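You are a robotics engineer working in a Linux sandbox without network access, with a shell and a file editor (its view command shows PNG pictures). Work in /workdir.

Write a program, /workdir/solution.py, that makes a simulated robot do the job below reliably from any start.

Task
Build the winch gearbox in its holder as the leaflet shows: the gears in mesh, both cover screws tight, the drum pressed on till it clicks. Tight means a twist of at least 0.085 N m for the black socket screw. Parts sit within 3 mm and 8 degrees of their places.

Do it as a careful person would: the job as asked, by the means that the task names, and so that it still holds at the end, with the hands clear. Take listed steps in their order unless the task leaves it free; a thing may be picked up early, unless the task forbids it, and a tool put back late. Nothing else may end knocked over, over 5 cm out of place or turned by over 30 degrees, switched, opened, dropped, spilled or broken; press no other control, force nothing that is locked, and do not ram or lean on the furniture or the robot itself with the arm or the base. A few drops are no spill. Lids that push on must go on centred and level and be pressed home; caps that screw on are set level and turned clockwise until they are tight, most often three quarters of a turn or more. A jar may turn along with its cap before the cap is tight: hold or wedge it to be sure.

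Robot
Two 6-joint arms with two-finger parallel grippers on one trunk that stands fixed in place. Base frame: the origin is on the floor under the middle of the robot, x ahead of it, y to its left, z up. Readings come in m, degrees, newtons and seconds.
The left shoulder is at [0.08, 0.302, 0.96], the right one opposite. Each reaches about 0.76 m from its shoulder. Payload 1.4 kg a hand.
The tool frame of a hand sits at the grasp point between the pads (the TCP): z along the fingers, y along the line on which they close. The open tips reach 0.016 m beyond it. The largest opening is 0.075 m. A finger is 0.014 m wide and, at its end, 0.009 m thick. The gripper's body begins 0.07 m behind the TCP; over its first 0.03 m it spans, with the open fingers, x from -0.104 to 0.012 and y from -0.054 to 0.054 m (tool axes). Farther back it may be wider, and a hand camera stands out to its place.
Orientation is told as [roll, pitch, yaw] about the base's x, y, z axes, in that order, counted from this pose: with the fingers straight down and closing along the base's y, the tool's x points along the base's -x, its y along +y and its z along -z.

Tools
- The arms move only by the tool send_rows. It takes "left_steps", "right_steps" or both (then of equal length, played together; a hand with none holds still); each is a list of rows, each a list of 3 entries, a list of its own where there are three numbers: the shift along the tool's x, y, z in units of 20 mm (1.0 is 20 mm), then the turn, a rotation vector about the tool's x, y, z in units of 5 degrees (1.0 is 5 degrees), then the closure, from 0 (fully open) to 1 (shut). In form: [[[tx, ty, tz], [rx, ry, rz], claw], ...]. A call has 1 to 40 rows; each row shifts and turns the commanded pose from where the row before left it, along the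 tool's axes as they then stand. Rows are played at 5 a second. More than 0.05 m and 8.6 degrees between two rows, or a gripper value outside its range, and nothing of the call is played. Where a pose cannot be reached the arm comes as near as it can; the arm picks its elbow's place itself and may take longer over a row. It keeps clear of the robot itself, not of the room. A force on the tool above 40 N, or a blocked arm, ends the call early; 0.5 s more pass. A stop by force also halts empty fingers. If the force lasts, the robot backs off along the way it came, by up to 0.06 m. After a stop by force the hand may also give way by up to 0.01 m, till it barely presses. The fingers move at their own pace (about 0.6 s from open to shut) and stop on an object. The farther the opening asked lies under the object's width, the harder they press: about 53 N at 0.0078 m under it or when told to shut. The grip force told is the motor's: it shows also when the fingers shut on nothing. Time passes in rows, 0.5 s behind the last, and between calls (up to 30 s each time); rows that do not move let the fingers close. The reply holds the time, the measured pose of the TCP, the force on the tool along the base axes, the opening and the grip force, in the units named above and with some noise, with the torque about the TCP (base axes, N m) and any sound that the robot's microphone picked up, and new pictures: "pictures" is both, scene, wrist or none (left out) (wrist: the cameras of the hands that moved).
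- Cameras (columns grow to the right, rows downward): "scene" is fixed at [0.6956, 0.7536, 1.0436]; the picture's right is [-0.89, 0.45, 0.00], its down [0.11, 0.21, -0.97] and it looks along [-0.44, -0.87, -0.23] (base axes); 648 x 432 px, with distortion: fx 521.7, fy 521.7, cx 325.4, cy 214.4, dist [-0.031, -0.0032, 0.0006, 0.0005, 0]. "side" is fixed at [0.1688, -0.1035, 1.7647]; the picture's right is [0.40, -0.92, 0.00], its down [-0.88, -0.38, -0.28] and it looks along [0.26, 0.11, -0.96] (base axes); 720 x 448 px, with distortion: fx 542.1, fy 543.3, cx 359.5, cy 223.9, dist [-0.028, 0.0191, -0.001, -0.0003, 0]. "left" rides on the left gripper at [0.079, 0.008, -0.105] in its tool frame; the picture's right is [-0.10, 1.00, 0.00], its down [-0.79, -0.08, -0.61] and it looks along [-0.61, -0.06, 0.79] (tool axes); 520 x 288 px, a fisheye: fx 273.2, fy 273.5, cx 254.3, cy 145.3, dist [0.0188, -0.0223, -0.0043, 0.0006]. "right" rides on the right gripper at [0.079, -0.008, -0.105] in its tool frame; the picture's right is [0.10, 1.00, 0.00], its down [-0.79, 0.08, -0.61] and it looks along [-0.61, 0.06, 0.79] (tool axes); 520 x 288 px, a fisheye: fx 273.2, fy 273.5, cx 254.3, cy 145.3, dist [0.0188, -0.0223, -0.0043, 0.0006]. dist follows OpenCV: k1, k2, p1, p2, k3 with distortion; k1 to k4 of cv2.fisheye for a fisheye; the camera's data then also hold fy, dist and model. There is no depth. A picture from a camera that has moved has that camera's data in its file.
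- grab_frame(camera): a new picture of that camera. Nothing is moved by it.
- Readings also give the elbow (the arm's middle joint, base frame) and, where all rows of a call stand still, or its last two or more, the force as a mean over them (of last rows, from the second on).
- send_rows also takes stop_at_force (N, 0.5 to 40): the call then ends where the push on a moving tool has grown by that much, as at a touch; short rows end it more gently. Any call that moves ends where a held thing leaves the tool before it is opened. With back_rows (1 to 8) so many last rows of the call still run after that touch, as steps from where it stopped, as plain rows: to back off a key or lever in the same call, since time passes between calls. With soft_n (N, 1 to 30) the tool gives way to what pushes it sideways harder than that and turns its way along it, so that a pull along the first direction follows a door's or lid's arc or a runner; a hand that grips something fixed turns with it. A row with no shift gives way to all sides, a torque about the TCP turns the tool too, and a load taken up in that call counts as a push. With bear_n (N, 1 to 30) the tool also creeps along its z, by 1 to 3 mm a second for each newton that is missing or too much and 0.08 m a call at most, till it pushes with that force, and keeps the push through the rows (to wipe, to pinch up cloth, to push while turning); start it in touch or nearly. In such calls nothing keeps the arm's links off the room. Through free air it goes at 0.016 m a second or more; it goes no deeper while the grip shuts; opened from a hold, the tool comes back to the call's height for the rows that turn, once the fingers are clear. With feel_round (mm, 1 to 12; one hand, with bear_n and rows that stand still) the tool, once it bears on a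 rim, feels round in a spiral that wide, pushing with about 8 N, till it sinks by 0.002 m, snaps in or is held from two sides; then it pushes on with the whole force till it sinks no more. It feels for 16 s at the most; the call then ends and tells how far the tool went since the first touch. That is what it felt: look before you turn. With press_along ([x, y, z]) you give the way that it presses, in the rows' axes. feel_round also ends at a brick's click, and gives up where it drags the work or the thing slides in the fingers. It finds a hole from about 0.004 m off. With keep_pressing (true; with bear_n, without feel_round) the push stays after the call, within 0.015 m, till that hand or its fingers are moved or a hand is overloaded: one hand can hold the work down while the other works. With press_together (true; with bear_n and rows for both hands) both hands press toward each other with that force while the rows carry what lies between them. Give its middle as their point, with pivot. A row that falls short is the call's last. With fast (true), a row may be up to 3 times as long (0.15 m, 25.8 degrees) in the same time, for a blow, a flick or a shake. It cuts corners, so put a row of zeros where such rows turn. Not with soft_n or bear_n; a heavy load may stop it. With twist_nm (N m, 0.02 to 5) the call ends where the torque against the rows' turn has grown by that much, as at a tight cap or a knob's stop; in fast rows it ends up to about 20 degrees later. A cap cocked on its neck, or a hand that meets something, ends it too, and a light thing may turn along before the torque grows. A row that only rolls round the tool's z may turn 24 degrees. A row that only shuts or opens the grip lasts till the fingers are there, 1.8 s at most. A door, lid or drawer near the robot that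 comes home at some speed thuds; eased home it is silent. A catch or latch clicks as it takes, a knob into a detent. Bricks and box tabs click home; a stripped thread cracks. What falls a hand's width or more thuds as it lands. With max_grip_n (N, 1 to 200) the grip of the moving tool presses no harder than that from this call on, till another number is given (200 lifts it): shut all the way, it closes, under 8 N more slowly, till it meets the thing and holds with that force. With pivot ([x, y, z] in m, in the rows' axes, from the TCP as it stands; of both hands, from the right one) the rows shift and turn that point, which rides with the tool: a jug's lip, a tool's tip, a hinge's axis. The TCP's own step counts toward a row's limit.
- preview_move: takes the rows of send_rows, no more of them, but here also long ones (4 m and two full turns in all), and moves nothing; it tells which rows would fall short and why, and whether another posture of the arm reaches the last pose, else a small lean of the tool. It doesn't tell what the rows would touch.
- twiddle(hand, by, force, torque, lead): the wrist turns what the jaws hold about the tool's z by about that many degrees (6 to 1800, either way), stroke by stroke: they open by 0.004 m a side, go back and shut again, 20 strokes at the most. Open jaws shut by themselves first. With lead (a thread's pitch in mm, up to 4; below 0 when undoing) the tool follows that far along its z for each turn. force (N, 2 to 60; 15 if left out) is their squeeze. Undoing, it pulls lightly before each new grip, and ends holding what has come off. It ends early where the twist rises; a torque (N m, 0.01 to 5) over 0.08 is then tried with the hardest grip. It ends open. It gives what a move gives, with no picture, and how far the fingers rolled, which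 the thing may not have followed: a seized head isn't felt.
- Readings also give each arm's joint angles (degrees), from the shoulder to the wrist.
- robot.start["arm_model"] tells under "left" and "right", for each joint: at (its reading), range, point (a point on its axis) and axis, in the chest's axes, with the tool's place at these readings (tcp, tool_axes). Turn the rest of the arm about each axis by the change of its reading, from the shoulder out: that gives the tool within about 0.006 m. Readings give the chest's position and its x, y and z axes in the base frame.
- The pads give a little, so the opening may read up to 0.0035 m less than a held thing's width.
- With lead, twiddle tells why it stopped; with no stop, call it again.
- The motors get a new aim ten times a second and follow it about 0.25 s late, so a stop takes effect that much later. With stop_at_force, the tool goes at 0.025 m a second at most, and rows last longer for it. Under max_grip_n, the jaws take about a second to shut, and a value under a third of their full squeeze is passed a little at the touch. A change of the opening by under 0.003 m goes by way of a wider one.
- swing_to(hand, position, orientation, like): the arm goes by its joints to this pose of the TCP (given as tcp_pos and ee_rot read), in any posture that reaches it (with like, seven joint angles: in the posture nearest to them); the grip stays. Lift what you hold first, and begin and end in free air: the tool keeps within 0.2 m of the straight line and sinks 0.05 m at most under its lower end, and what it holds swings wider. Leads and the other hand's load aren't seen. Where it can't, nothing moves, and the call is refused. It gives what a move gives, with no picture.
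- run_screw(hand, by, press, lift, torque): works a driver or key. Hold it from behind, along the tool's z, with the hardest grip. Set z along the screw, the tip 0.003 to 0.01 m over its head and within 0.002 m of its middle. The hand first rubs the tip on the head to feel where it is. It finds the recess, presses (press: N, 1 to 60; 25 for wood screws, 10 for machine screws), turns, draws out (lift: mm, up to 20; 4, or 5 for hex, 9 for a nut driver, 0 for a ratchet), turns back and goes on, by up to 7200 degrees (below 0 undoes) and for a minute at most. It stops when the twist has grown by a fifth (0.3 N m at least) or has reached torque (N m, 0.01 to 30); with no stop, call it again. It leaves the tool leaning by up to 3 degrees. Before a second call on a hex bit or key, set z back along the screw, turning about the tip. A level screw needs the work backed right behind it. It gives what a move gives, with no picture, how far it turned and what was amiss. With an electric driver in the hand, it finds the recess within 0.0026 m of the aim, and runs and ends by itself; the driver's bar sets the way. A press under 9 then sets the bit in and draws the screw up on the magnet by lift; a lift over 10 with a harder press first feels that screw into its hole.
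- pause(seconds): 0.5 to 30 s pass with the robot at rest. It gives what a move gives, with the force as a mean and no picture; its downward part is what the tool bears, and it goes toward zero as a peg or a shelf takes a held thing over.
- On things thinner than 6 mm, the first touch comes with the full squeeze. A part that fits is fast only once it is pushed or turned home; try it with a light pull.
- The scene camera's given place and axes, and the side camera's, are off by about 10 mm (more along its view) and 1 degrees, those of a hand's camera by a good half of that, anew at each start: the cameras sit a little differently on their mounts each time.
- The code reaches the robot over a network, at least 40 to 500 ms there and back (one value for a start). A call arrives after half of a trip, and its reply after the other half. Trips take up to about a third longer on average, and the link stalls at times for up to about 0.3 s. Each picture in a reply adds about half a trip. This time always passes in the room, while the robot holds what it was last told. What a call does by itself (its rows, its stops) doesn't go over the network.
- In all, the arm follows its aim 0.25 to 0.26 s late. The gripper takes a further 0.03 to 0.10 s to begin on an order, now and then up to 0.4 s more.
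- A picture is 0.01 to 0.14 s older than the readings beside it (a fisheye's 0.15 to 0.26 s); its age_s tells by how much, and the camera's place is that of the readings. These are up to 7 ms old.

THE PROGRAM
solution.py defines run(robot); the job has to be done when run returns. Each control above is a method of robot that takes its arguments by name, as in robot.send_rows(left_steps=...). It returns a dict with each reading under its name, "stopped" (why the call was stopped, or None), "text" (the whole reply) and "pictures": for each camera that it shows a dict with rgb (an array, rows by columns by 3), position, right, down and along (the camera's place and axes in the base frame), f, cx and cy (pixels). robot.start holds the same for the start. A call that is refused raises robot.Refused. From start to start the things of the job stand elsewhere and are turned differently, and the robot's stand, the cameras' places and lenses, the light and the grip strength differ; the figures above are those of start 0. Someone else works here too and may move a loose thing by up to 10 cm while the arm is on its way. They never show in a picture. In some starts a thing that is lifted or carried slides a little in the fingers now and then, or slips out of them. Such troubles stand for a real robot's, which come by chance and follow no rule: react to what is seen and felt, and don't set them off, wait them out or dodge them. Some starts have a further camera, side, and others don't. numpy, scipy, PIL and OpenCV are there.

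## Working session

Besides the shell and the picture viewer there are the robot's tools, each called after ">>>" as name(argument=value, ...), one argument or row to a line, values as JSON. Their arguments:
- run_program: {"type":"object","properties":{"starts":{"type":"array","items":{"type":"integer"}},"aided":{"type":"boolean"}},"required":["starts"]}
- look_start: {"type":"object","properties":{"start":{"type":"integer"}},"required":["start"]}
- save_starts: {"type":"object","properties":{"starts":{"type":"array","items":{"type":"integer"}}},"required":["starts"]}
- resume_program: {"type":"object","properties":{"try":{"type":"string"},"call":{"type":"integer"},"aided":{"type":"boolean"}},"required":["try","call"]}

Start 0 reads:
t: 0.0
left_tcp_pos: [0.3397, 0.3402, 0.9638]
left_ee_rot: [-0.1, -0.3, -0.3]
left_wrist_force: [-0.7, -0.7, 0.3]
left_wrist_torque: [-0.04, 0.02, -0.03]
left_gripper_width: 0.0751
left_gripper_force: 0.0
left_joint angles: [-7.1, 11.7, 0.0, 95.3, 72.8, 89.8, -7.4]
left_elbow: [0.1329, 0.3084, 1.2184]
right_tcp_pos: [0.2986, -0.3963, 0.9625]
right_ee_rot: [-0.5, 0.3, -0.2]
right_wrist_force: [-0.6, 0.3, -0.4]
right_wrist_torque: [0.0, 0.03, -0.01]
right_gripper_width: 0.0752
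right_gripper_force: 0.1
right_joint angles: [-18.6, 6.0, 0.0, 102.3, 71.8, 90.6, -18.3]
right_elbow: [0.1025, -0.3124, 1.2242]
chest position: [-0.0001, 0.0001, 0.9599]
chest axes: [[1.0, 0.0004, 0.0], [-0.0004, 1.0, 0.0], [0.0, 0.0, 1.0]]
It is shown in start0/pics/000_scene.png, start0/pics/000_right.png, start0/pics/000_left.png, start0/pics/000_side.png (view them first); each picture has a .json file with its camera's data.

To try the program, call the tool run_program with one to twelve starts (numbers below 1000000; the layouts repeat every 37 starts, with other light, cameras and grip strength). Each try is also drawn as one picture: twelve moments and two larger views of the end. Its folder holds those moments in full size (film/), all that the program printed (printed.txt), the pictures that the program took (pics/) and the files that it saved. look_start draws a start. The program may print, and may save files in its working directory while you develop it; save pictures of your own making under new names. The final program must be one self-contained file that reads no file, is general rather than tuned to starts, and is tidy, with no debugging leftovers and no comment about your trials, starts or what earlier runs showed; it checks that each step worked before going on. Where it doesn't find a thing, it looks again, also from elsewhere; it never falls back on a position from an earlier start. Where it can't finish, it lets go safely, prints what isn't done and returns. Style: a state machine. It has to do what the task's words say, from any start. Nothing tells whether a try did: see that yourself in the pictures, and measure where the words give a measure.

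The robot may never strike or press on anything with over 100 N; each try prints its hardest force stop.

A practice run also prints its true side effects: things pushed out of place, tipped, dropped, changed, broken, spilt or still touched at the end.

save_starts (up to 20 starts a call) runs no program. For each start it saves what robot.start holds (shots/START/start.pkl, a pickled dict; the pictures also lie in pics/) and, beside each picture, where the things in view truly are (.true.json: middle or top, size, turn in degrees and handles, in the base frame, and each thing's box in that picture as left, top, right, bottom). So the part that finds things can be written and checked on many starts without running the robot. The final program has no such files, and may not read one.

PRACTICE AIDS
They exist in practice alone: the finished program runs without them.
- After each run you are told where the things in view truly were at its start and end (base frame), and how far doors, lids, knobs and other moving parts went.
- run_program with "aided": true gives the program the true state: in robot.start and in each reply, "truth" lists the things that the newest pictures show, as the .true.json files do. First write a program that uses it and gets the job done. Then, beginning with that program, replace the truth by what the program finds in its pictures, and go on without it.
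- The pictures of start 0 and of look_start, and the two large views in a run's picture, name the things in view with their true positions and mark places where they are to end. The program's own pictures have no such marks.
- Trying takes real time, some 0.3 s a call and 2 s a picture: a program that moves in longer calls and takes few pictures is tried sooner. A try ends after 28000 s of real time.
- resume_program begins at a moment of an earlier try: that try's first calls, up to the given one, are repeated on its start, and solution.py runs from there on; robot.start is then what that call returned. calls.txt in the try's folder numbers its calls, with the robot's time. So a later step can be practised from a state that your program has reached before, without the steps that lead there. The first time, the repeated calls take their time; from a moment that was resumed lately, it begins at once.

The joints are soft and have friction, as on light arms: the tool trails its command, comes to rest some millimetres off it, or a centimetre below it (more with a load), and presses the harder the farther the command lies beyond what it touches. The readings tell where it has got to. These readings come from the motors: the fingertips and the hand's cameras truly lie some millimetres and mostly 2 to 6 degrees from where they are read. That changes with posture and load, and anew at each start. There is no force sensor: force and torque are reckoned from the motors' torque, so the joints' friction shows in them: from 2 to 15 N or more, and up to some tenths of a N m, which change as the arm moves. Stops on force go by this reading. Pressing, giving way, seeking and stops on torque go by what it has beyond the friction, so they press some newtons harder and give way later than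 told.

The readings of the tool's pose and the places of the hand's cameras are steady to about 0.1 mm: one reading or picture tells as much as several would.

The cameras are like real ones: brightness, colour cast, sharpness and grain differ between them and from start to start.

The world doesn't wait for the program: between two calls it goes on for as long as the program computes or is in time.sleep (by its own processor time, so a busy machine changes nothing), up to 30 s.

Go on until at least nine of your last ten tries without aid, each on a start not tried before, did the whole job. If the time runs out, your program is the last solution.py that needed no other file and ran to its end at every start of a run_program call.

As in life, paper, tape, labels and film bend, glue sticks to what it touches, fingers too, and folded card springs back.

```bash
cd /workdir; ls -laR . | head -50; nproc; free -g; python3 -c "import numpy, scipy, cv2, PIL; print(numpy.__version__, scipy.__version__, cv2.__version__, PIL.__version__)"; pip list 2>/dev/null
```

```text
.:
total 16
drwxr-xr-x  4 agent agent 4096 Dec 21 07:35 .
drwxr-xr-x 22 root  root  4096 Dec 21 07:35 ..
drwxr-xr-x  2 agent agent 4096 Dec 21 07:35 pics
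drwxr-xr-x  3 agent agent 4096 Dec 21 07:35 start0

./pics:
total 8
drwxr-xr-x 2 agent agent 4096 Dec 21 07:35 .
drwxr-xr-x 4 agent agent 4096 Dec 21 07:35 ..

./start0:
total 12
drwxr-xr-x 3 agent agent 4096 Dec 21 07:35 .
drwxr-xr-x 4 agent agent 4096 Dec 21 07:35 ..
drwxr-xr-x 2 agent agent 4096 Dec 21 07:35 pics

./start0/pics:
total 1288
drwxr-xr-x 2 agent agent   4096 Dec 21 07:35 .
drwxr-xr-x 3 agent agent   4096 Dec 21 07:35 ..
-rw-r--r-- 1 agent agent    276 Jan  1  1970 000_left.json
-rw-r--r-- 1 agent agent 216194 Jan  1  1970 000_left.png
-rw-r--r-- 1 agent agent    275 Jan  1  1970 000_right.json
-rw-r--r-- 1 agent agent 208392 Jan  1  1970 000_right.png
-rw-r--r-- 1 agent agent    276 Jan  1  1970 000_scene.json
-rw-r--r-- 1 agent agent 404736 Jan  1  1970 000_scene.png
-rw-r--r-- 1 agent agent    277 Jan  1  1970 000_side.json
-rw-r--r-- 1 agent agent 460998 Jan  1  1970 000_side.png
2
               total        used        free      shared  buff/cache   available
Mem:               3           0           3           0           0           3
Swap:              0           0           0
2.3.5 1.16.1 4.12.0 12.3.0
```

View /workdir/start0/pics/000_scene.png

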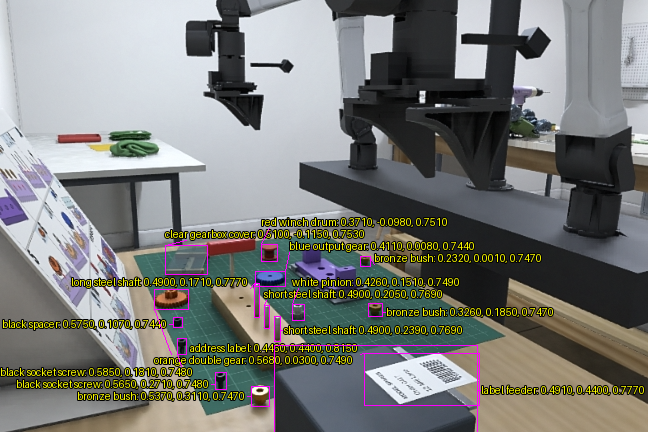

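View /workdir/start0/pics/000_side.png

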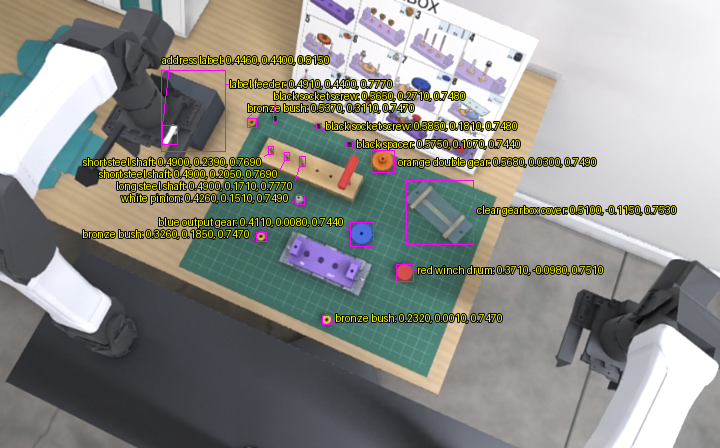

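View /workdir/start0/pics/000_left.png

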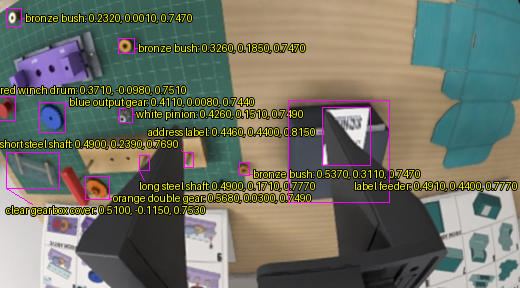

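View /workdir/start0/pics/000_right.png

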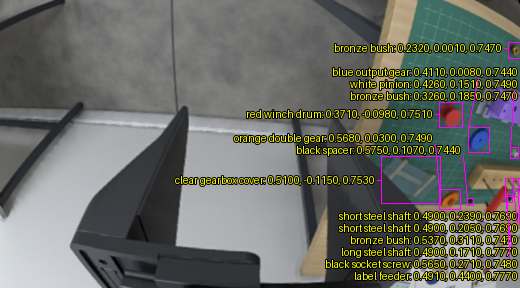

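>>> save_starts(
  starts=[0,1,2,3,4,5,6,7,8,9,10,11,12,13,14,15,16,17,18,19],
)

```text
shots/0: start.pkl, pics/000_scene.true.json, pics/000_right.true.json, pics/000_left.true.json, pics/000_side.true.json
shots/1: start.pkl, pics/000_scene.true.json, pics/000_right.true.json, pics/000_left.true.json, pics/000_side.true.json
shots/2: start.pkl, pics/000_scene.true.json, pics/000_right.true.json, pics/000_left.true.json, pics/000_side.true.json
shots/3: start.pkl, pics/000_scene.true.json, pics/000_right.true.json, pics/000_left.true.json, pics/000_side.true.json
shots/4: start.pkl, pics/000_scene.true.json, pics/000_right.true.json, pics/000_left.true.json, pics/000_side.true.json
shots/5: start.pkl, pics/000_scene.true.json, pics/000_right.true.json, pics/000_left.true.json, pics/000_side.true.json
shots/6: start.pkl, pics/000_scene.true.json, pics/000_right.true.json, pics/000_left.true.json, pics/000_side.true.json
shots/7: start.pkl, pics/000_scene.true.json, pics/000_right.true.json, pics/000_left.true.json, pics/000_side.true.json
shots/8: start.pkl, pics/000_scene.true.json, pics/000_right.true.json, pics/000_left.true.json, pics/000_side.true.json
shots/9: start.pkl, pics/000_scene.true.json, pics/000_right.true.json, pics/000_left.true.json, pics/000_side.true.json
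shots/10: start.pkl, pics/000_scene.true.json, pics/000_right.true.json, pics/000_left.true.json, pics/000_side.true.json
shots/11: start.pkl, pics/000_scene.true.json, pics/000_right.true.json, pics/000_left.true.json, pics/000_side.true.json
shots/12: start.pkl, pics/000_scene.true.json, pics/000_right.true.json, pics/000_left.true.json, pics/000_side.true.json
shots/13: start.pkl, pics/000_scene.true.json, pics/000_right.true.json, pics/000_left.true.json, pics/000_side.true.json
shots/14: start.pkl, pics/000_scene.true.json, pics/000_right.true.json, pics/000_left.true.json, pics/000_side.true.json
shots/15: start.pkl, pics/000_scene.true.json, pics/000_right.true.json, pics/000_left.true.json, pics/000_side.true.json
shots/16: start.pkl, pics/000_scene.true.json, pics/000_right.true.json, pics/000_left.true.json, pics/000_side.true.json
shots/17: start.pkl, pics/000_scene.true.json, pics/000_right.true.json, pics/000_left.true.json, pics/000_side.true.json
shots/18: start.pkl, pics/000_scene.true.json, pics/000_right.true.json, pics/000_left.true.json, pics/000_side.true.json
shots/19: start.pkl, pics/000_scene.true.json, pics/000_right.true.json, pics/000_left.true.json, pics/000_side.true.json
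```

```bash
cd /workdir; cat start0/pics/*.json
```

```text
{"position": [0.2601, 0.3497, 1.0684], "right": [0.1015, 0.9948, -0.0021], "down": [0.7833, -0.0786, 0.6167], "along": [0.6134, -0.0643, -0.7872], "f": 273.2, "cx": 254.3, "cy": 145.3, "fy": 273.5, "dist": [0.0188, -0.0223, -0.0043, 0.0006], "model": "fisheye", "age_s": 0.19}{"position": [0.22, -0.4024, 1.0679], "right": [-0.0943, 0.9955, -0.0082], "down": [0.7897, 0.0797, 0.6082], "along": [0.6061, 0.0508, -0.7937], "f": 273.2, "cx": 254.3, "cy": 145.3, "fy": 273.5, "dist": [0.0188, -0.0223, -0.0043, 0.0006], "model": "fisheye", "age_s": 0.205}{"position": [0.6956, 0.7536, 1.0436], "right": [-0.8909, 0.4541, 0.0], "down": [0.1066, 0.2091, -0.9721], "along": [-0.4414, -0.8661, -0.2347], "f": 521.7, "cx": 325.4, "cy": 214.4, "fy": 521.7, "dist": [-0.031, -0.0032, 0.0006, 0.0005, 0], "model": "radial", "age_s": 0.085}{"position": [0.1688, -0.1035, 1.7647], "right": [0.4003, -0.9164, 0.0], "down": [-0.8786, -0.3838, -0.2842], "along": [0.2604, 0.1138, -0.9588], "f": 542.1, "cx": 359.5, "cy": 223.9, "fy": 543.3, "dist": [-0.028, 0.0191, -0.001, -0.0003, 0], "model": "radial", "age_s": 0.061}
```

```bash
cd /workdir; ls shots/0 shots/0/pics shots/1/pics; cat shots/0/pics/000_side.true.json; python3 -c "
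import pickle
d=pickle.load(open('shots/0/start.pkl','rb'))
for k,v in d.items():
    if k=='pictures':
        for c,p in v.items(): print(c,{a:(b if a!='rgb' else b.shape) for a,b in p.items()})
    else: print(k,':',v)
"
```

```text
shots/0:
pics
start.pkl

shots/0/pics:
000_left.json
000_left.png
000_left.true.json
000_right.json
000_right.png
000_right.true.json
000_scene.json
000_scene.png
000_scene.true.json
000_side.json
000_side.png
000_side.true.json

shots/1/pics:
000_left.json
000_left.png
000_left.true.json
000_right.json
000_right.png
000_right.true.json
000_scene.json
000_scene.png
000_scene.true.json
000_side.json
000_side.png
000_side.true.json
{"time_s": 0.0, "things": [{"name": "bronze bush", "centre": [0.326, 0.185, 0.747], "size": [0.017, 0.017, 0.014], "yaw": 90.0, "tilt": 0, "foot_top_z": [0.74, 0.753], "box": [256, 232, 266, 241]}, {"name": "short steel shaft", "centre": [0.49, 0.239, 0.769], "size": [0.006, 0.006, 0.043], "yaw": -90.0, "tilt": 0, "foot_top_z": [0.748, 0.791], "box": [268, 146, 273, 154]}, {"name": "bronze bush", "centre": [0.232, 0.001, 0.747], "size": [0.017, 0.017, 0.014], "yaw": -10.0, "tilt": 0, "foot_top_z": [0.74, 0.753], "box": [322, 315, 331, 324]}, {"name": "short steel shaft", "centre": [0.49, 0.205, 0.769], "size": [0.006, 0.006, 0.043], "yaw": -90.0, "tilt": 0, "foot_top_z": [0.748, 0.791], "box": [284, 152, 289, 160]}, {"name": "bronze bush", "centre": [0.537, 0.311, 0.747], "size": [0.017, 0.017, 0.014], "yaw": 48.0, "tilt": 0, "foot_top_z": [0.74, 0.753], "box": [247, 118, 256, 127]}, {"name": "long steel shaft", "centre": [0.49, 0.171, 0.777], "size": [0.006, 0.006, 0.058], "yaw": -90.0, "tilt": 0, "foot_top_z": [0.748, 0.806], "box": [299, 156, 305, 166]}, {"name": "black spacer", "centre": [0.575, 0.107, 0.744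], "size": [0.011, 0.011, 0.009], "yaw": 117.0, "tilt": 0, "foot_top_z": [0.74, 0.749], "box": [346, 141, 352, 147]}, {"name": "orange double gear", "centre": [0.568, 0.03, 0.749], "size": [0.047, 0.048, 0.018], "yaw": 2.0, "tilt": 0, "foot_top_z": [0.74, 0.758], "box": [371, 150, 394, 172]}, {"name": "white pinion", "centre": [0.426, 0.151, 0.749], "size": [0.018, 0.017, 0.018], "yaw": -76.0, "tilt": 0, "foot_top_z": [0.74, 0.758], "box": [295, 195, 304, 204]}, {"name": "blue output gear", "centre": [0.411, 0.008, 0.744], "size": [0.047, 0.048, 0.009], "yaw": -174.0, "tilt": 0, "foot_top_z": [0.74, 0.749], "box": [350, 222, 373, 246]}, {"name": "clear gearbox cover", "centre": [0.51, -0.115, 0.753], "size": [0.132, 0.054, 0.006], "yaw": -111.0, "tilt": 0, "foot_top_z": [0.75, 0.756], "box": [406, 180, 473, 244]}, {"name": "black socket screw", "centre": [0.585, 0.181, 0.748], "size": [0.01, 0.01, 0.016], "yaw": -102.0, "tilt": 0, "foot_top_z": [0.74, 0.756], "box": [316, 123, 321, 129]}, {"name": "black socket screw", "centre": [0.565, 0.271, 0.748], "size": [0.01, 0.01, 0.016], "yaw": -16.0, "tilt": 0, "foot_top_z": [0.74, 0.756], "box": [273, 115, 277, 122]}, {"name": "red winch drum", "centre": [0.371, -0.098, 0.751], "size": [0.03, 0.03, 0.022], "yaw": -134.0, "tilt": 0, "foot_top_z": [0.74, 0.762], "box": [396, 264, 413, 281]}, {"name": "address label", "centre": [0.446, 0.44, 0.815], "size": [0.05, 0.076, 0.0], "yaw": -90.0, "tilt": 0, "foot_top_z": [0.815, 0.816], "box": [162, 125, 177, 144]}, {"name": "label feeder", "centre": [0.491, 0.44, 0.777], "size": [0.12, 0.118, 0.075], "yaw": -90.0, "tilt": 0, "foot_top_z": [0.74, 0.815], "box": [161, 70, 225, 151]}]}stopped : None
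text : t: 0.0
left_tcp_pos: [0.3397, 0.3402, 0.9638]
left_ee_rot: [-0.1, -0.3, -0.3]
left_wrist_force: [-0.7, -0.7, 0.3]
left_wrist_torque: [-0.04, 0.02, -0.03]
left_gripper_width: 0.0751
left_gripper_force: 0.0
left_joint angles: [-7.1, 11.7, 0.0, 95.3, 72.8, 89.8, -7.4]
left_elbow: [0.1329, 0.3084, 1.2184]
right_tcp_pos: [0.2986, -0.3963, 0.9625]
right_ee_rot: [-0.5, 0.3, -0.2]
right_wrist_force: [-0.6, 0.3, -0.4]
right_wrist_torque: [0.0, 0.03, -0.01]
right_gripper_width: 0.0752
right_gripper_force: 0.1
right_joint angles: [-18.6, 6.0, 0.0, 102.3, 71.8, 90.6, -18.3]
right_elbow: [0.1025, -0.3124, 1.2242]
chest position: [-0.0001, 0.0001, 0.9599]
chest axes: [[1.0, 0.0004, 0.0], [-0.0004, 1.0, 0.0], [0.0, 0.0, 1.0]]
t : 0.0
left_tcp_pos : [0.3397, 0.3402, 0.9638]
left_ee_rot : [-0.1, -0.3, -0.3]
left_wrist_force : [-0.7, -0.7, 0.3]
left_wrist_torque : [-0.04, 0.02, -0.03]
left_gripper_width : 0.0751
left_gripper_force : 0.0
left_joint angles : [-7.1, 11.7, 0.0, 95.3, 72.8, 89.8, -7.4]
left_elbow : [0.1329, 0.3084, 1.2184]
right_tcp_pos : [0.2986, -0.3963, 0.9625]
right_ee_rot : [-0.5, 0.3, -0.2]
right_wrist_force : [-0.6, 0.3, -0.4]
right_wrist_torque : [0.0, 0.03, -0.01]
right_gripper_width : 0.0752
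right_gripper_force : 0.1
right_joint angles : [-18.6, 6.0, 0.0, 102.3, 71.8, 90.6, -18.3]
right_elbow : [0.1025, -0.3124, 1.2242]
chest position : [-0.0001, 0.0001, 0.9599]
chest axes : [[1.0, 0.0004, 0.0], [-0.0004, 1.0, 0.0], [0.0, 0.0, 1.0]]
scene {'position': array([0.6956, 0.7536, 1.0436]), 'right': array([-0.8909,  0.4541,  0.    ]), 'down': array([ 0.1066,  0.2091, -0.9721]), 'along': array([-0.4414, -0.8661, -0.2347]), 'f': 521.7, 'cx': 325.4, 'cy': 214.4, 'fy': 521.7, 'dist': array([-0.031 , -0.0032,  0.0006,  0.0005,  0.    ]), 'model': 'radial', 'age_s': 0.085, 'rgb': (432, 648, 3)}
right {'position': array([ 0.22  , -0.4024,  1.0679]), 'right': array([-0.0943,  0.9955, -0.0082]), 'down': array([0.7897, 0.0797, 0.6082]), 'along': array([ 0.6061,  0.0508, -0.7937]), 'f': 273.2, 'cx': 254.3, 'cy': 145.3, 'fy': 273.5, 'dist': array([ 0.0188, -0.0223, -0.0043,  0.0006]), 'model': 'fisheye', 'age_s': 0.205, 'rgb': (288, 520, 3)}
left {'position': array([0.2601, 0.3497, 1.0684]), 'right': array([ 0.1015,  0.9948, -0.0021]), 'down': array([ 0.7833, -0.0786,  0.6167]), 'along': array([ 0.6134, -0.0643, -0.7872]), 'f': 273.2, 'cx': 254.3, 'cy': 145.3, 'fy': 273.5, 'dist': array([ 0.0188, -0.0223, -0.0043,  0.0006]), 'model': 'fisheye', 'age_s': 0.19, 'rgb': (288, 520, 3)}
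side {'position': array([ 0.1688, -0.1035,  1.7647]), 'right': array([ 0.4003, -0.9164,  0.    ]), 'down': array([-0.8786, -0.3838, -0.2842]), 'along': array([ 0.2604,  0.1138, -0.9588]), 'f': 542.1, 'cx': 359.5, 'cy': 223.9, 'fy': 543.3, 'dist': array([-0.028 ,  0.0191, -0.001 , -0.0003,  0.    ]), 'model': 'radial', 'age_s': 0.061, 'rgb': (448, 720, 3)}
arm_model : {'left': {'at': [-7.11, 11.69, 0.0, 95.3, 72.77, 89.83, -7.42], 'range': [[-148.0, 173.0], [-88.0, 118.0], [0.0, 0.0], [2.0, 175.0], [-88.0, 88.0], [2.0, 178.0], [-118.0, 118.0]], 'point': [[0.06, 0.3, -0.0409], [0.0798, 0.3025, 0.0], [0.0798, 0.3025, 0.0], [0.1329, 0.3091, 0.2585], [0.3828, 0.3402, 0.2443], [0.4223, 0.3452, 0.1705], [0.3833, 0.3402, 0.135]], 'axis': [[0.0, 0.0, -1.0], [-0.1237, 0.9923, 0.0], [0.0, 0.0, 0.0], [-0.1237, 0.9923, 0.0], [-0.1237, 0.9923, 0.0], [0.9923, 0.1237, 0.0042], [-0.0046, 0.0025, 1.0]], 'slides': [False, False, False, False, False, False, False], 'tcp': [0.3399, 0.3401, 0.0038], 'tool_axes': [[-1.0, 0.0054, -0.0046], [0.0054, 1.0, -0.0024], [0.0046, -0.0025, -1.0]]}, 'right': {'at': [-18.55, 6.01, 0.0, 102.3, 71.83, 90.57, -18.3], 'range': [[-148.0, 173.0], [-88.0, 118.0], [0.0, 0.0], [2.0, 175.0], [-88.0, 88.0], [2.0, 178.0], [-118.0, 118.0]], 'point': [[0.06, -0.3, -0.0409], [0.079, -0.3063, 0.0], [0.079, -0.3063, 0.0], [0.1052, -0.3151, 0.2625], [0.3436, -0.3951, 0.2425], [0.3808, -0.4077, 0.1684], [0.3432, -0.3954, 0.1332]], 'axis': [[0.0, 0.0, 1.0], [0.3181, 0.948, 0.0], [0.0, 0.0, 0.0], [0.3181, 0.948, 0.0], [0.3181, 0.948, 0.0], [-0.948, 0.3181, 0.0024], [-0.0054, -0.0086, -0.9999]], 'slides': [False, False, False, False, False, False, False], 'tcp': [0.2985, -0.3963, 0.0025], 'tool_axes': [[-1.0, 0.0044, 0.0054], [0.0043, 1.0, -0.0086], [-0.0054, -0.0086, -0.9999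]]}}
```

>>> save_starts(
  starts=[20,21,22,23,24,25,26,27,28,29,30,31,32,33,34,35,36],
)

```text
shots/20: start.pkl, pics/000_scene.true.json, pics/000_right.true.json, pics/000_left.true.json, pics/000_side.true.json
shots/21: start.pkl, pics/000_scene.true.json, pics/000_right.true.json, pics/000_left.true.json, pics/000_side.true.json
shots/22: start.pkl, pics/000_scene.true.json, pics/000_right.true.json, pics/000_left.true.json, pics/000_side.true.json
shots/23: start.pkl, pics/000_scene.true.json, pics/000_right.true.json, pics/000_left.true.json, pics/000_side.true.json
shots/24: start.pkl, pics/000_scene.true.json, pics/000_right.true.json, pics/000_left.true.json, pics/000_side.true.json
shots/25: start.pkl, pics/000_scene.true.json, pics/000_right.true.json, pics/000_left.true.json, pics/000_side.true.json
shots/26: start.pkl, pics/000_scene.true.json, pics/000_right.true.json, pics/000_left.true.json, pics/000_side.true.json
shots/27: start.pkl, pics/000_scene.true.json, pics/000_right.true.json, pics/000_left.true.json, pics/000_side.true.json
shots/28: start.pkl, pics/000_scene.true.json, pics/000_right.true.json, pics/000_left.true.json, pics/000_side.true.json
shots/29: start.pkl, pics/000_scene.true.json, pics/000_right.true.json, pics/000_left.true.json, pics/000_side.true.json
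shots/30: start.pkl, pics/000_scene.true.json, pics/000_right.true.json, pics/000_left.true.json, pics/000_side.true.json
shots/31: start.pkl, pics/000_scene.true.json, pics/000_right.true.json, pics/000_left.true.json, pics/000_side.true.json
shots/32: start.pkl, pics/000_scene.true.json, pics/000_right.true.json, pics/000_left.true.json, pics/000_side.true.json
shots/33: start.pkl, pics/000_scene.true.json, pics/000_right.true.json, pics/000_left.true.json, pics/000_side.true.json
shots/34: start.pkl, pics/000_scene.true.json, pics/000_right.true.json, pics/000_left.true.json, pics/000_side.true.json
shots/35: start.pkl, pics/000_scene.true.json, pics/000_right.true.json, pics/000_left.true.json, pics/000_side.true.json
shots/36: start.pkl, pics/000_scene.true.json, pics/000_right.true.json, pics/000_left.true.json, pics/000_side.true.json
```

```bash
cd /workdir; mkdir -p v; cat > mont.py <<'E'
import sys
from PIL import Image, ImageDraw
def mont(files,out,cols,scale=1.0,labels=None):
    ims=[Image.open(f).convert('RGB') if isinstance(f,str) else f for f in files]
    ims=[i.resize((int(i.width*scale),int(i.height*scale)),Image.LANCZOS) for i in ims]
    w=max(i.width for i in ims);h=max(i.height for i in ims)
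    rows=(len(ims)+cols-1)//cols
    M=Image.new('RGB',(w*cols,h*rows))
    for k,i in enumerate(ims):
        d=ImageDraw.Draw(i); d.text((3,3),labels[k] if labels else (files[k][-34:] if isinstance(files[k],str) else str(k)),fill=(255,255,0))
        M.paste(i,((k%cols)*w,(k//cols)*h))
    M.save(out)
if __name__=='__main__':
    mont(sys.argv[4:],sys.argv[1],int(sys.argv[2]),float(sys.argv[3]))
E
python3 mont.py v/a.png 3 1 shots/{0,1,2,3,4,5,6,7,8}/pics/000_scene.png
python3 mont.py v/b.png 3 0.9 shots/{0,1,2,3,4,5,6,7,8}/pics/000_side.png
python3 -c "
from PIL import Image
Image.open('shots/0/pics/000_side.png').crop((160,0,560,400)).resize((1600,1600),Image.LANCZOS).save('v/c.png')"
```

```text
(no output)
```

View /workdir/v/a.png

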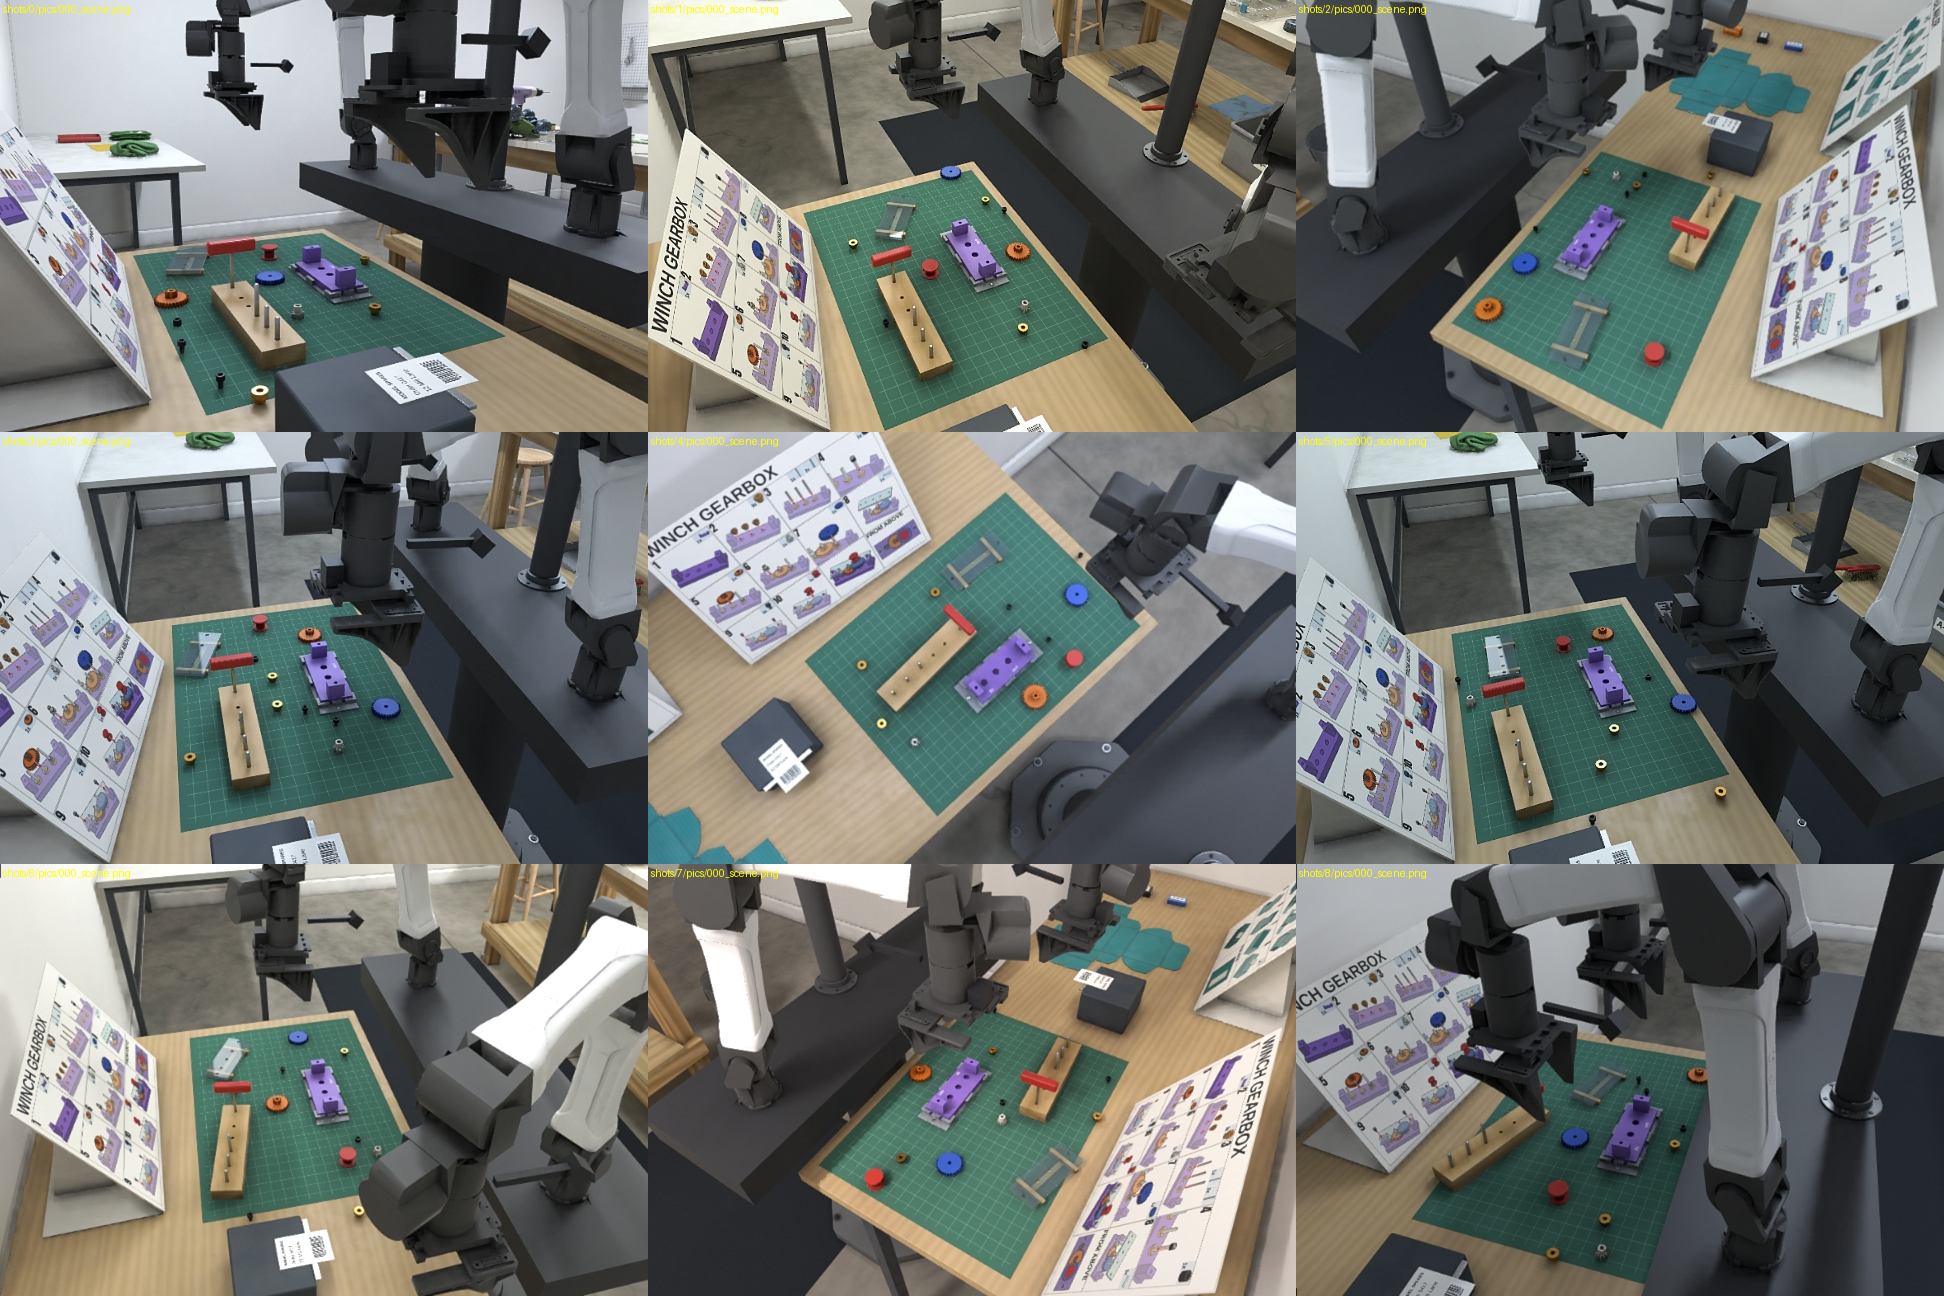

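View /workdir/v/b.png

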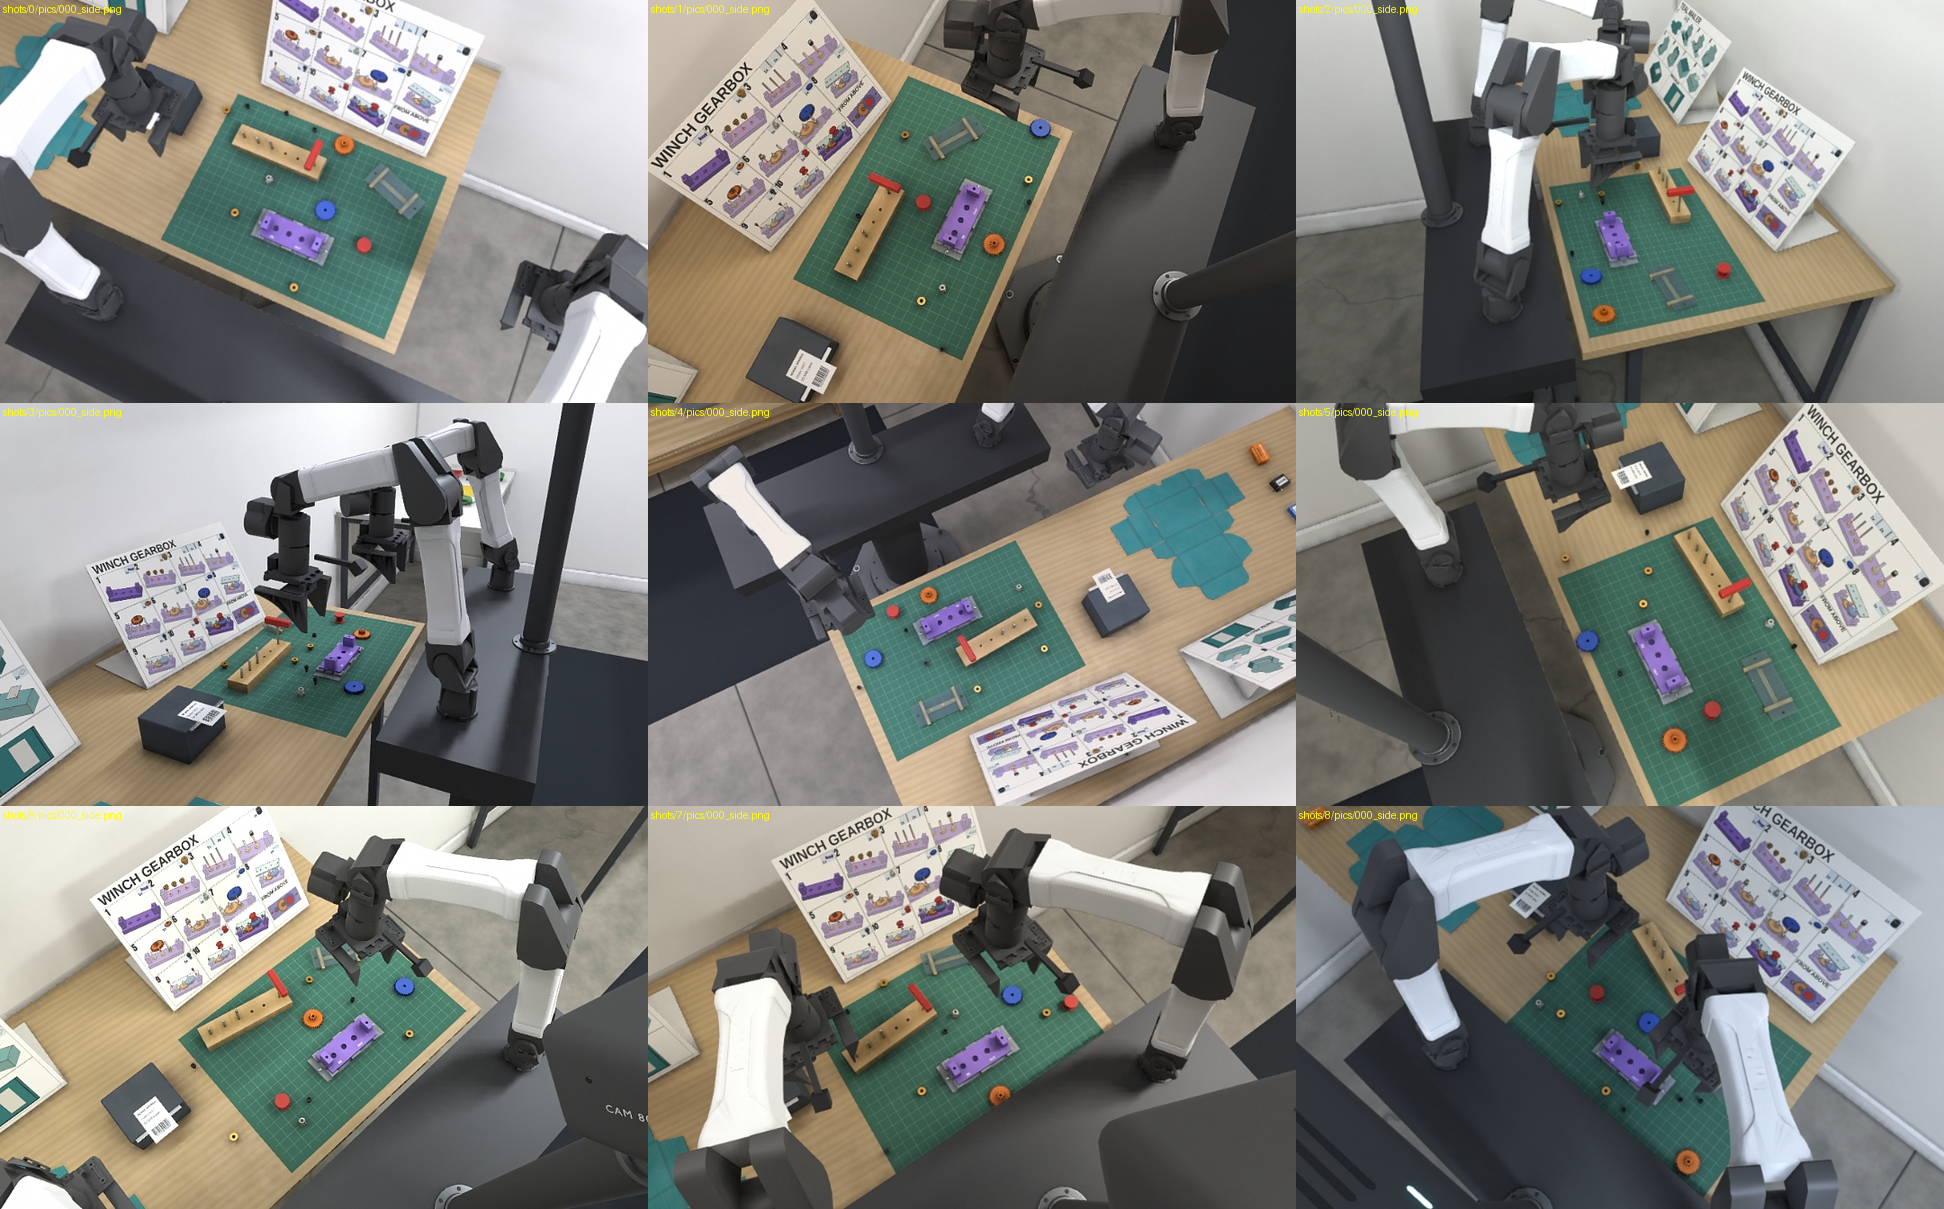

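View /workdir/v/c.png

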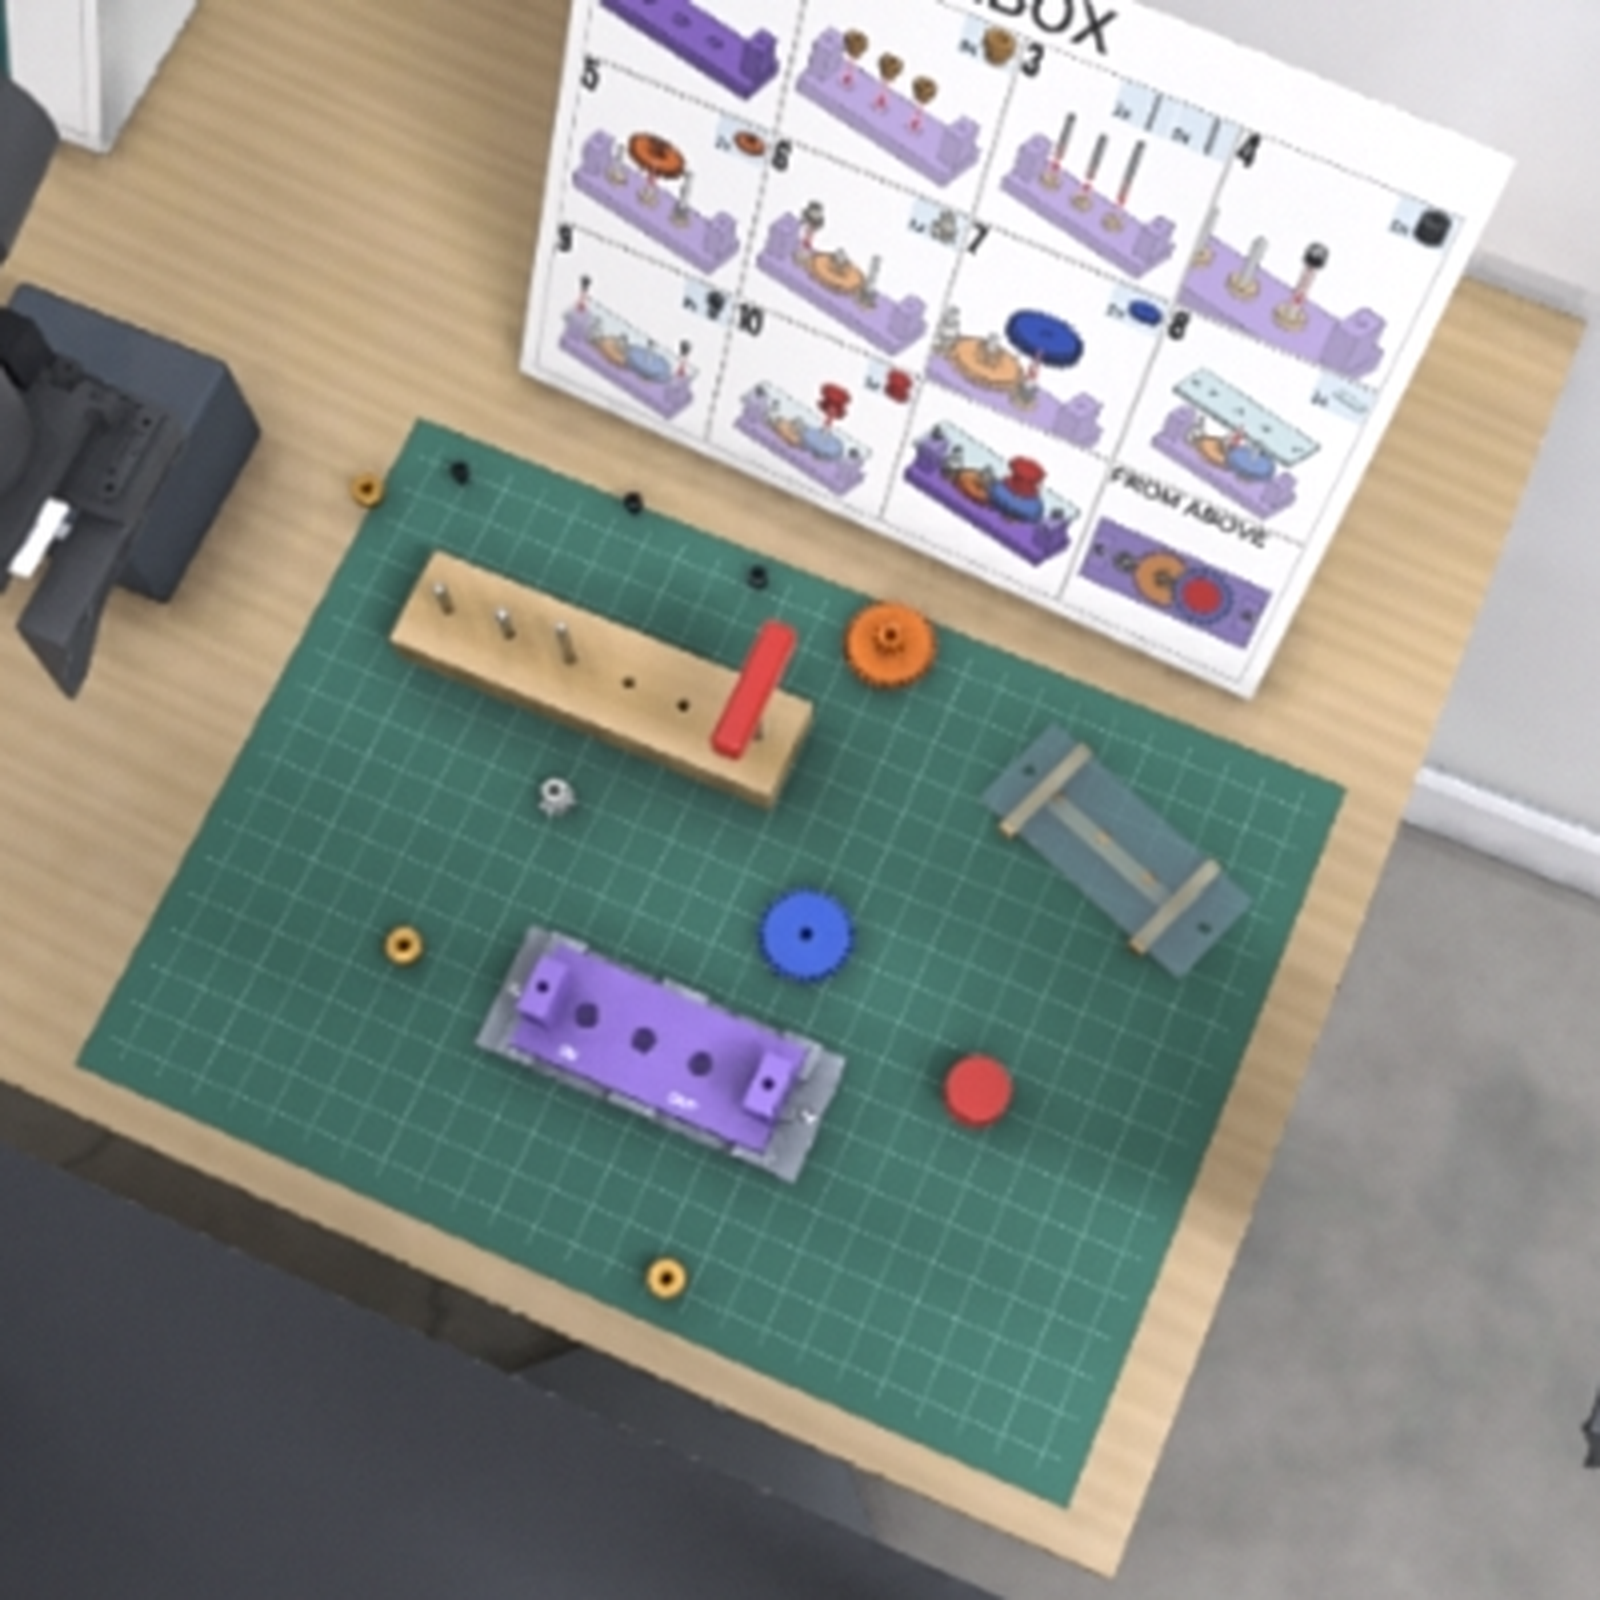

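```bash
cd /workdir; cat > lay.py <<'E'
import json,glob,pickle,numpy as np
def things(s):
    out=[]
    for f in glob.glob(f'shots/{s}/pics/*.true.json'):
        for t in json.load(open(f))['things']:
            if not any(o['name']==t['name'] and o['centre']==t['centre'] for o in out): out.append(t)
    return out
if __name__=='__main__':
    from collections import defaultdict
    D=defaultdict(list)
    for s in range(37):
        T=things(s)
        d=pickle.load(open(f'shots/{s}/start.pkl','rb'))
        print(s,len(T),list(d['pictures']),d['left_tcp_pos'],d['right_tcp_pos'],d['chest position'],d['left_ee_rot'])
        for t in T: D[t['name']].append(t['centre']+[t['yaw'],t['tilt']]+t['size']+t['foot_top_z'])
    np.set_printoptions(precision=3,suppress=True,linewidth=200)
    for k,v in D.items():
        v=np.array(v); print(k,len(v)); print('   ',v.min(0)); print('   ',v.max(0))
E
python3 lay.py
```

```text
0 16 ['scene', 'right', 'left', 'side'] [0.3397, 0.3402, 0.9638] [0.2986, -0.3963, 0.9625] [-0.0001, 0.0001, 0.9599] [-0.1, -0.3, -0.3]
1 16 ['scene', 'right', 'left', 'side'] [0.2649, 0.4531, 1.0143] [0.3451, -0.1911, 0.964] [0.0, 0.0, 0.96] [0.6, 0.1, 0.2]
2 16 ['scene', 'right', 'left', 'side'] [0.3315, 0.2151, 0.9639] [0.2665, -0.0641, 0.9637] [0.0, -0.0001, 0.96] [-0.6, -0.4, -0.2]
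3 16 ['scene', 'right', 'left', 'side'] [0.3489, 0.2655, 0.9639] [0.272, -0.036, 0.9638] [-0.0002, -0.0001, 0.9601] [0.0, -0.1, -0.2]
4 16 ['scene', 'right', 'left', 'side'] [0.2744, 0.4453, 0.9638] [0.3349, -0.2086, 0.9639] [0.0, 0.0, 0.9601] [0.3, 0.2, 0.2]Traceback (most recent call last):
  File "/workdir/lay.py", line 15, in <module>
    for t in T: D[t['name']].append(t['centre']+[t['yaw'],t['tilt']]+t['size']+t['foot_top_z'])
                                                 ~^^^^^^^
KeyError: 'yaw'
```

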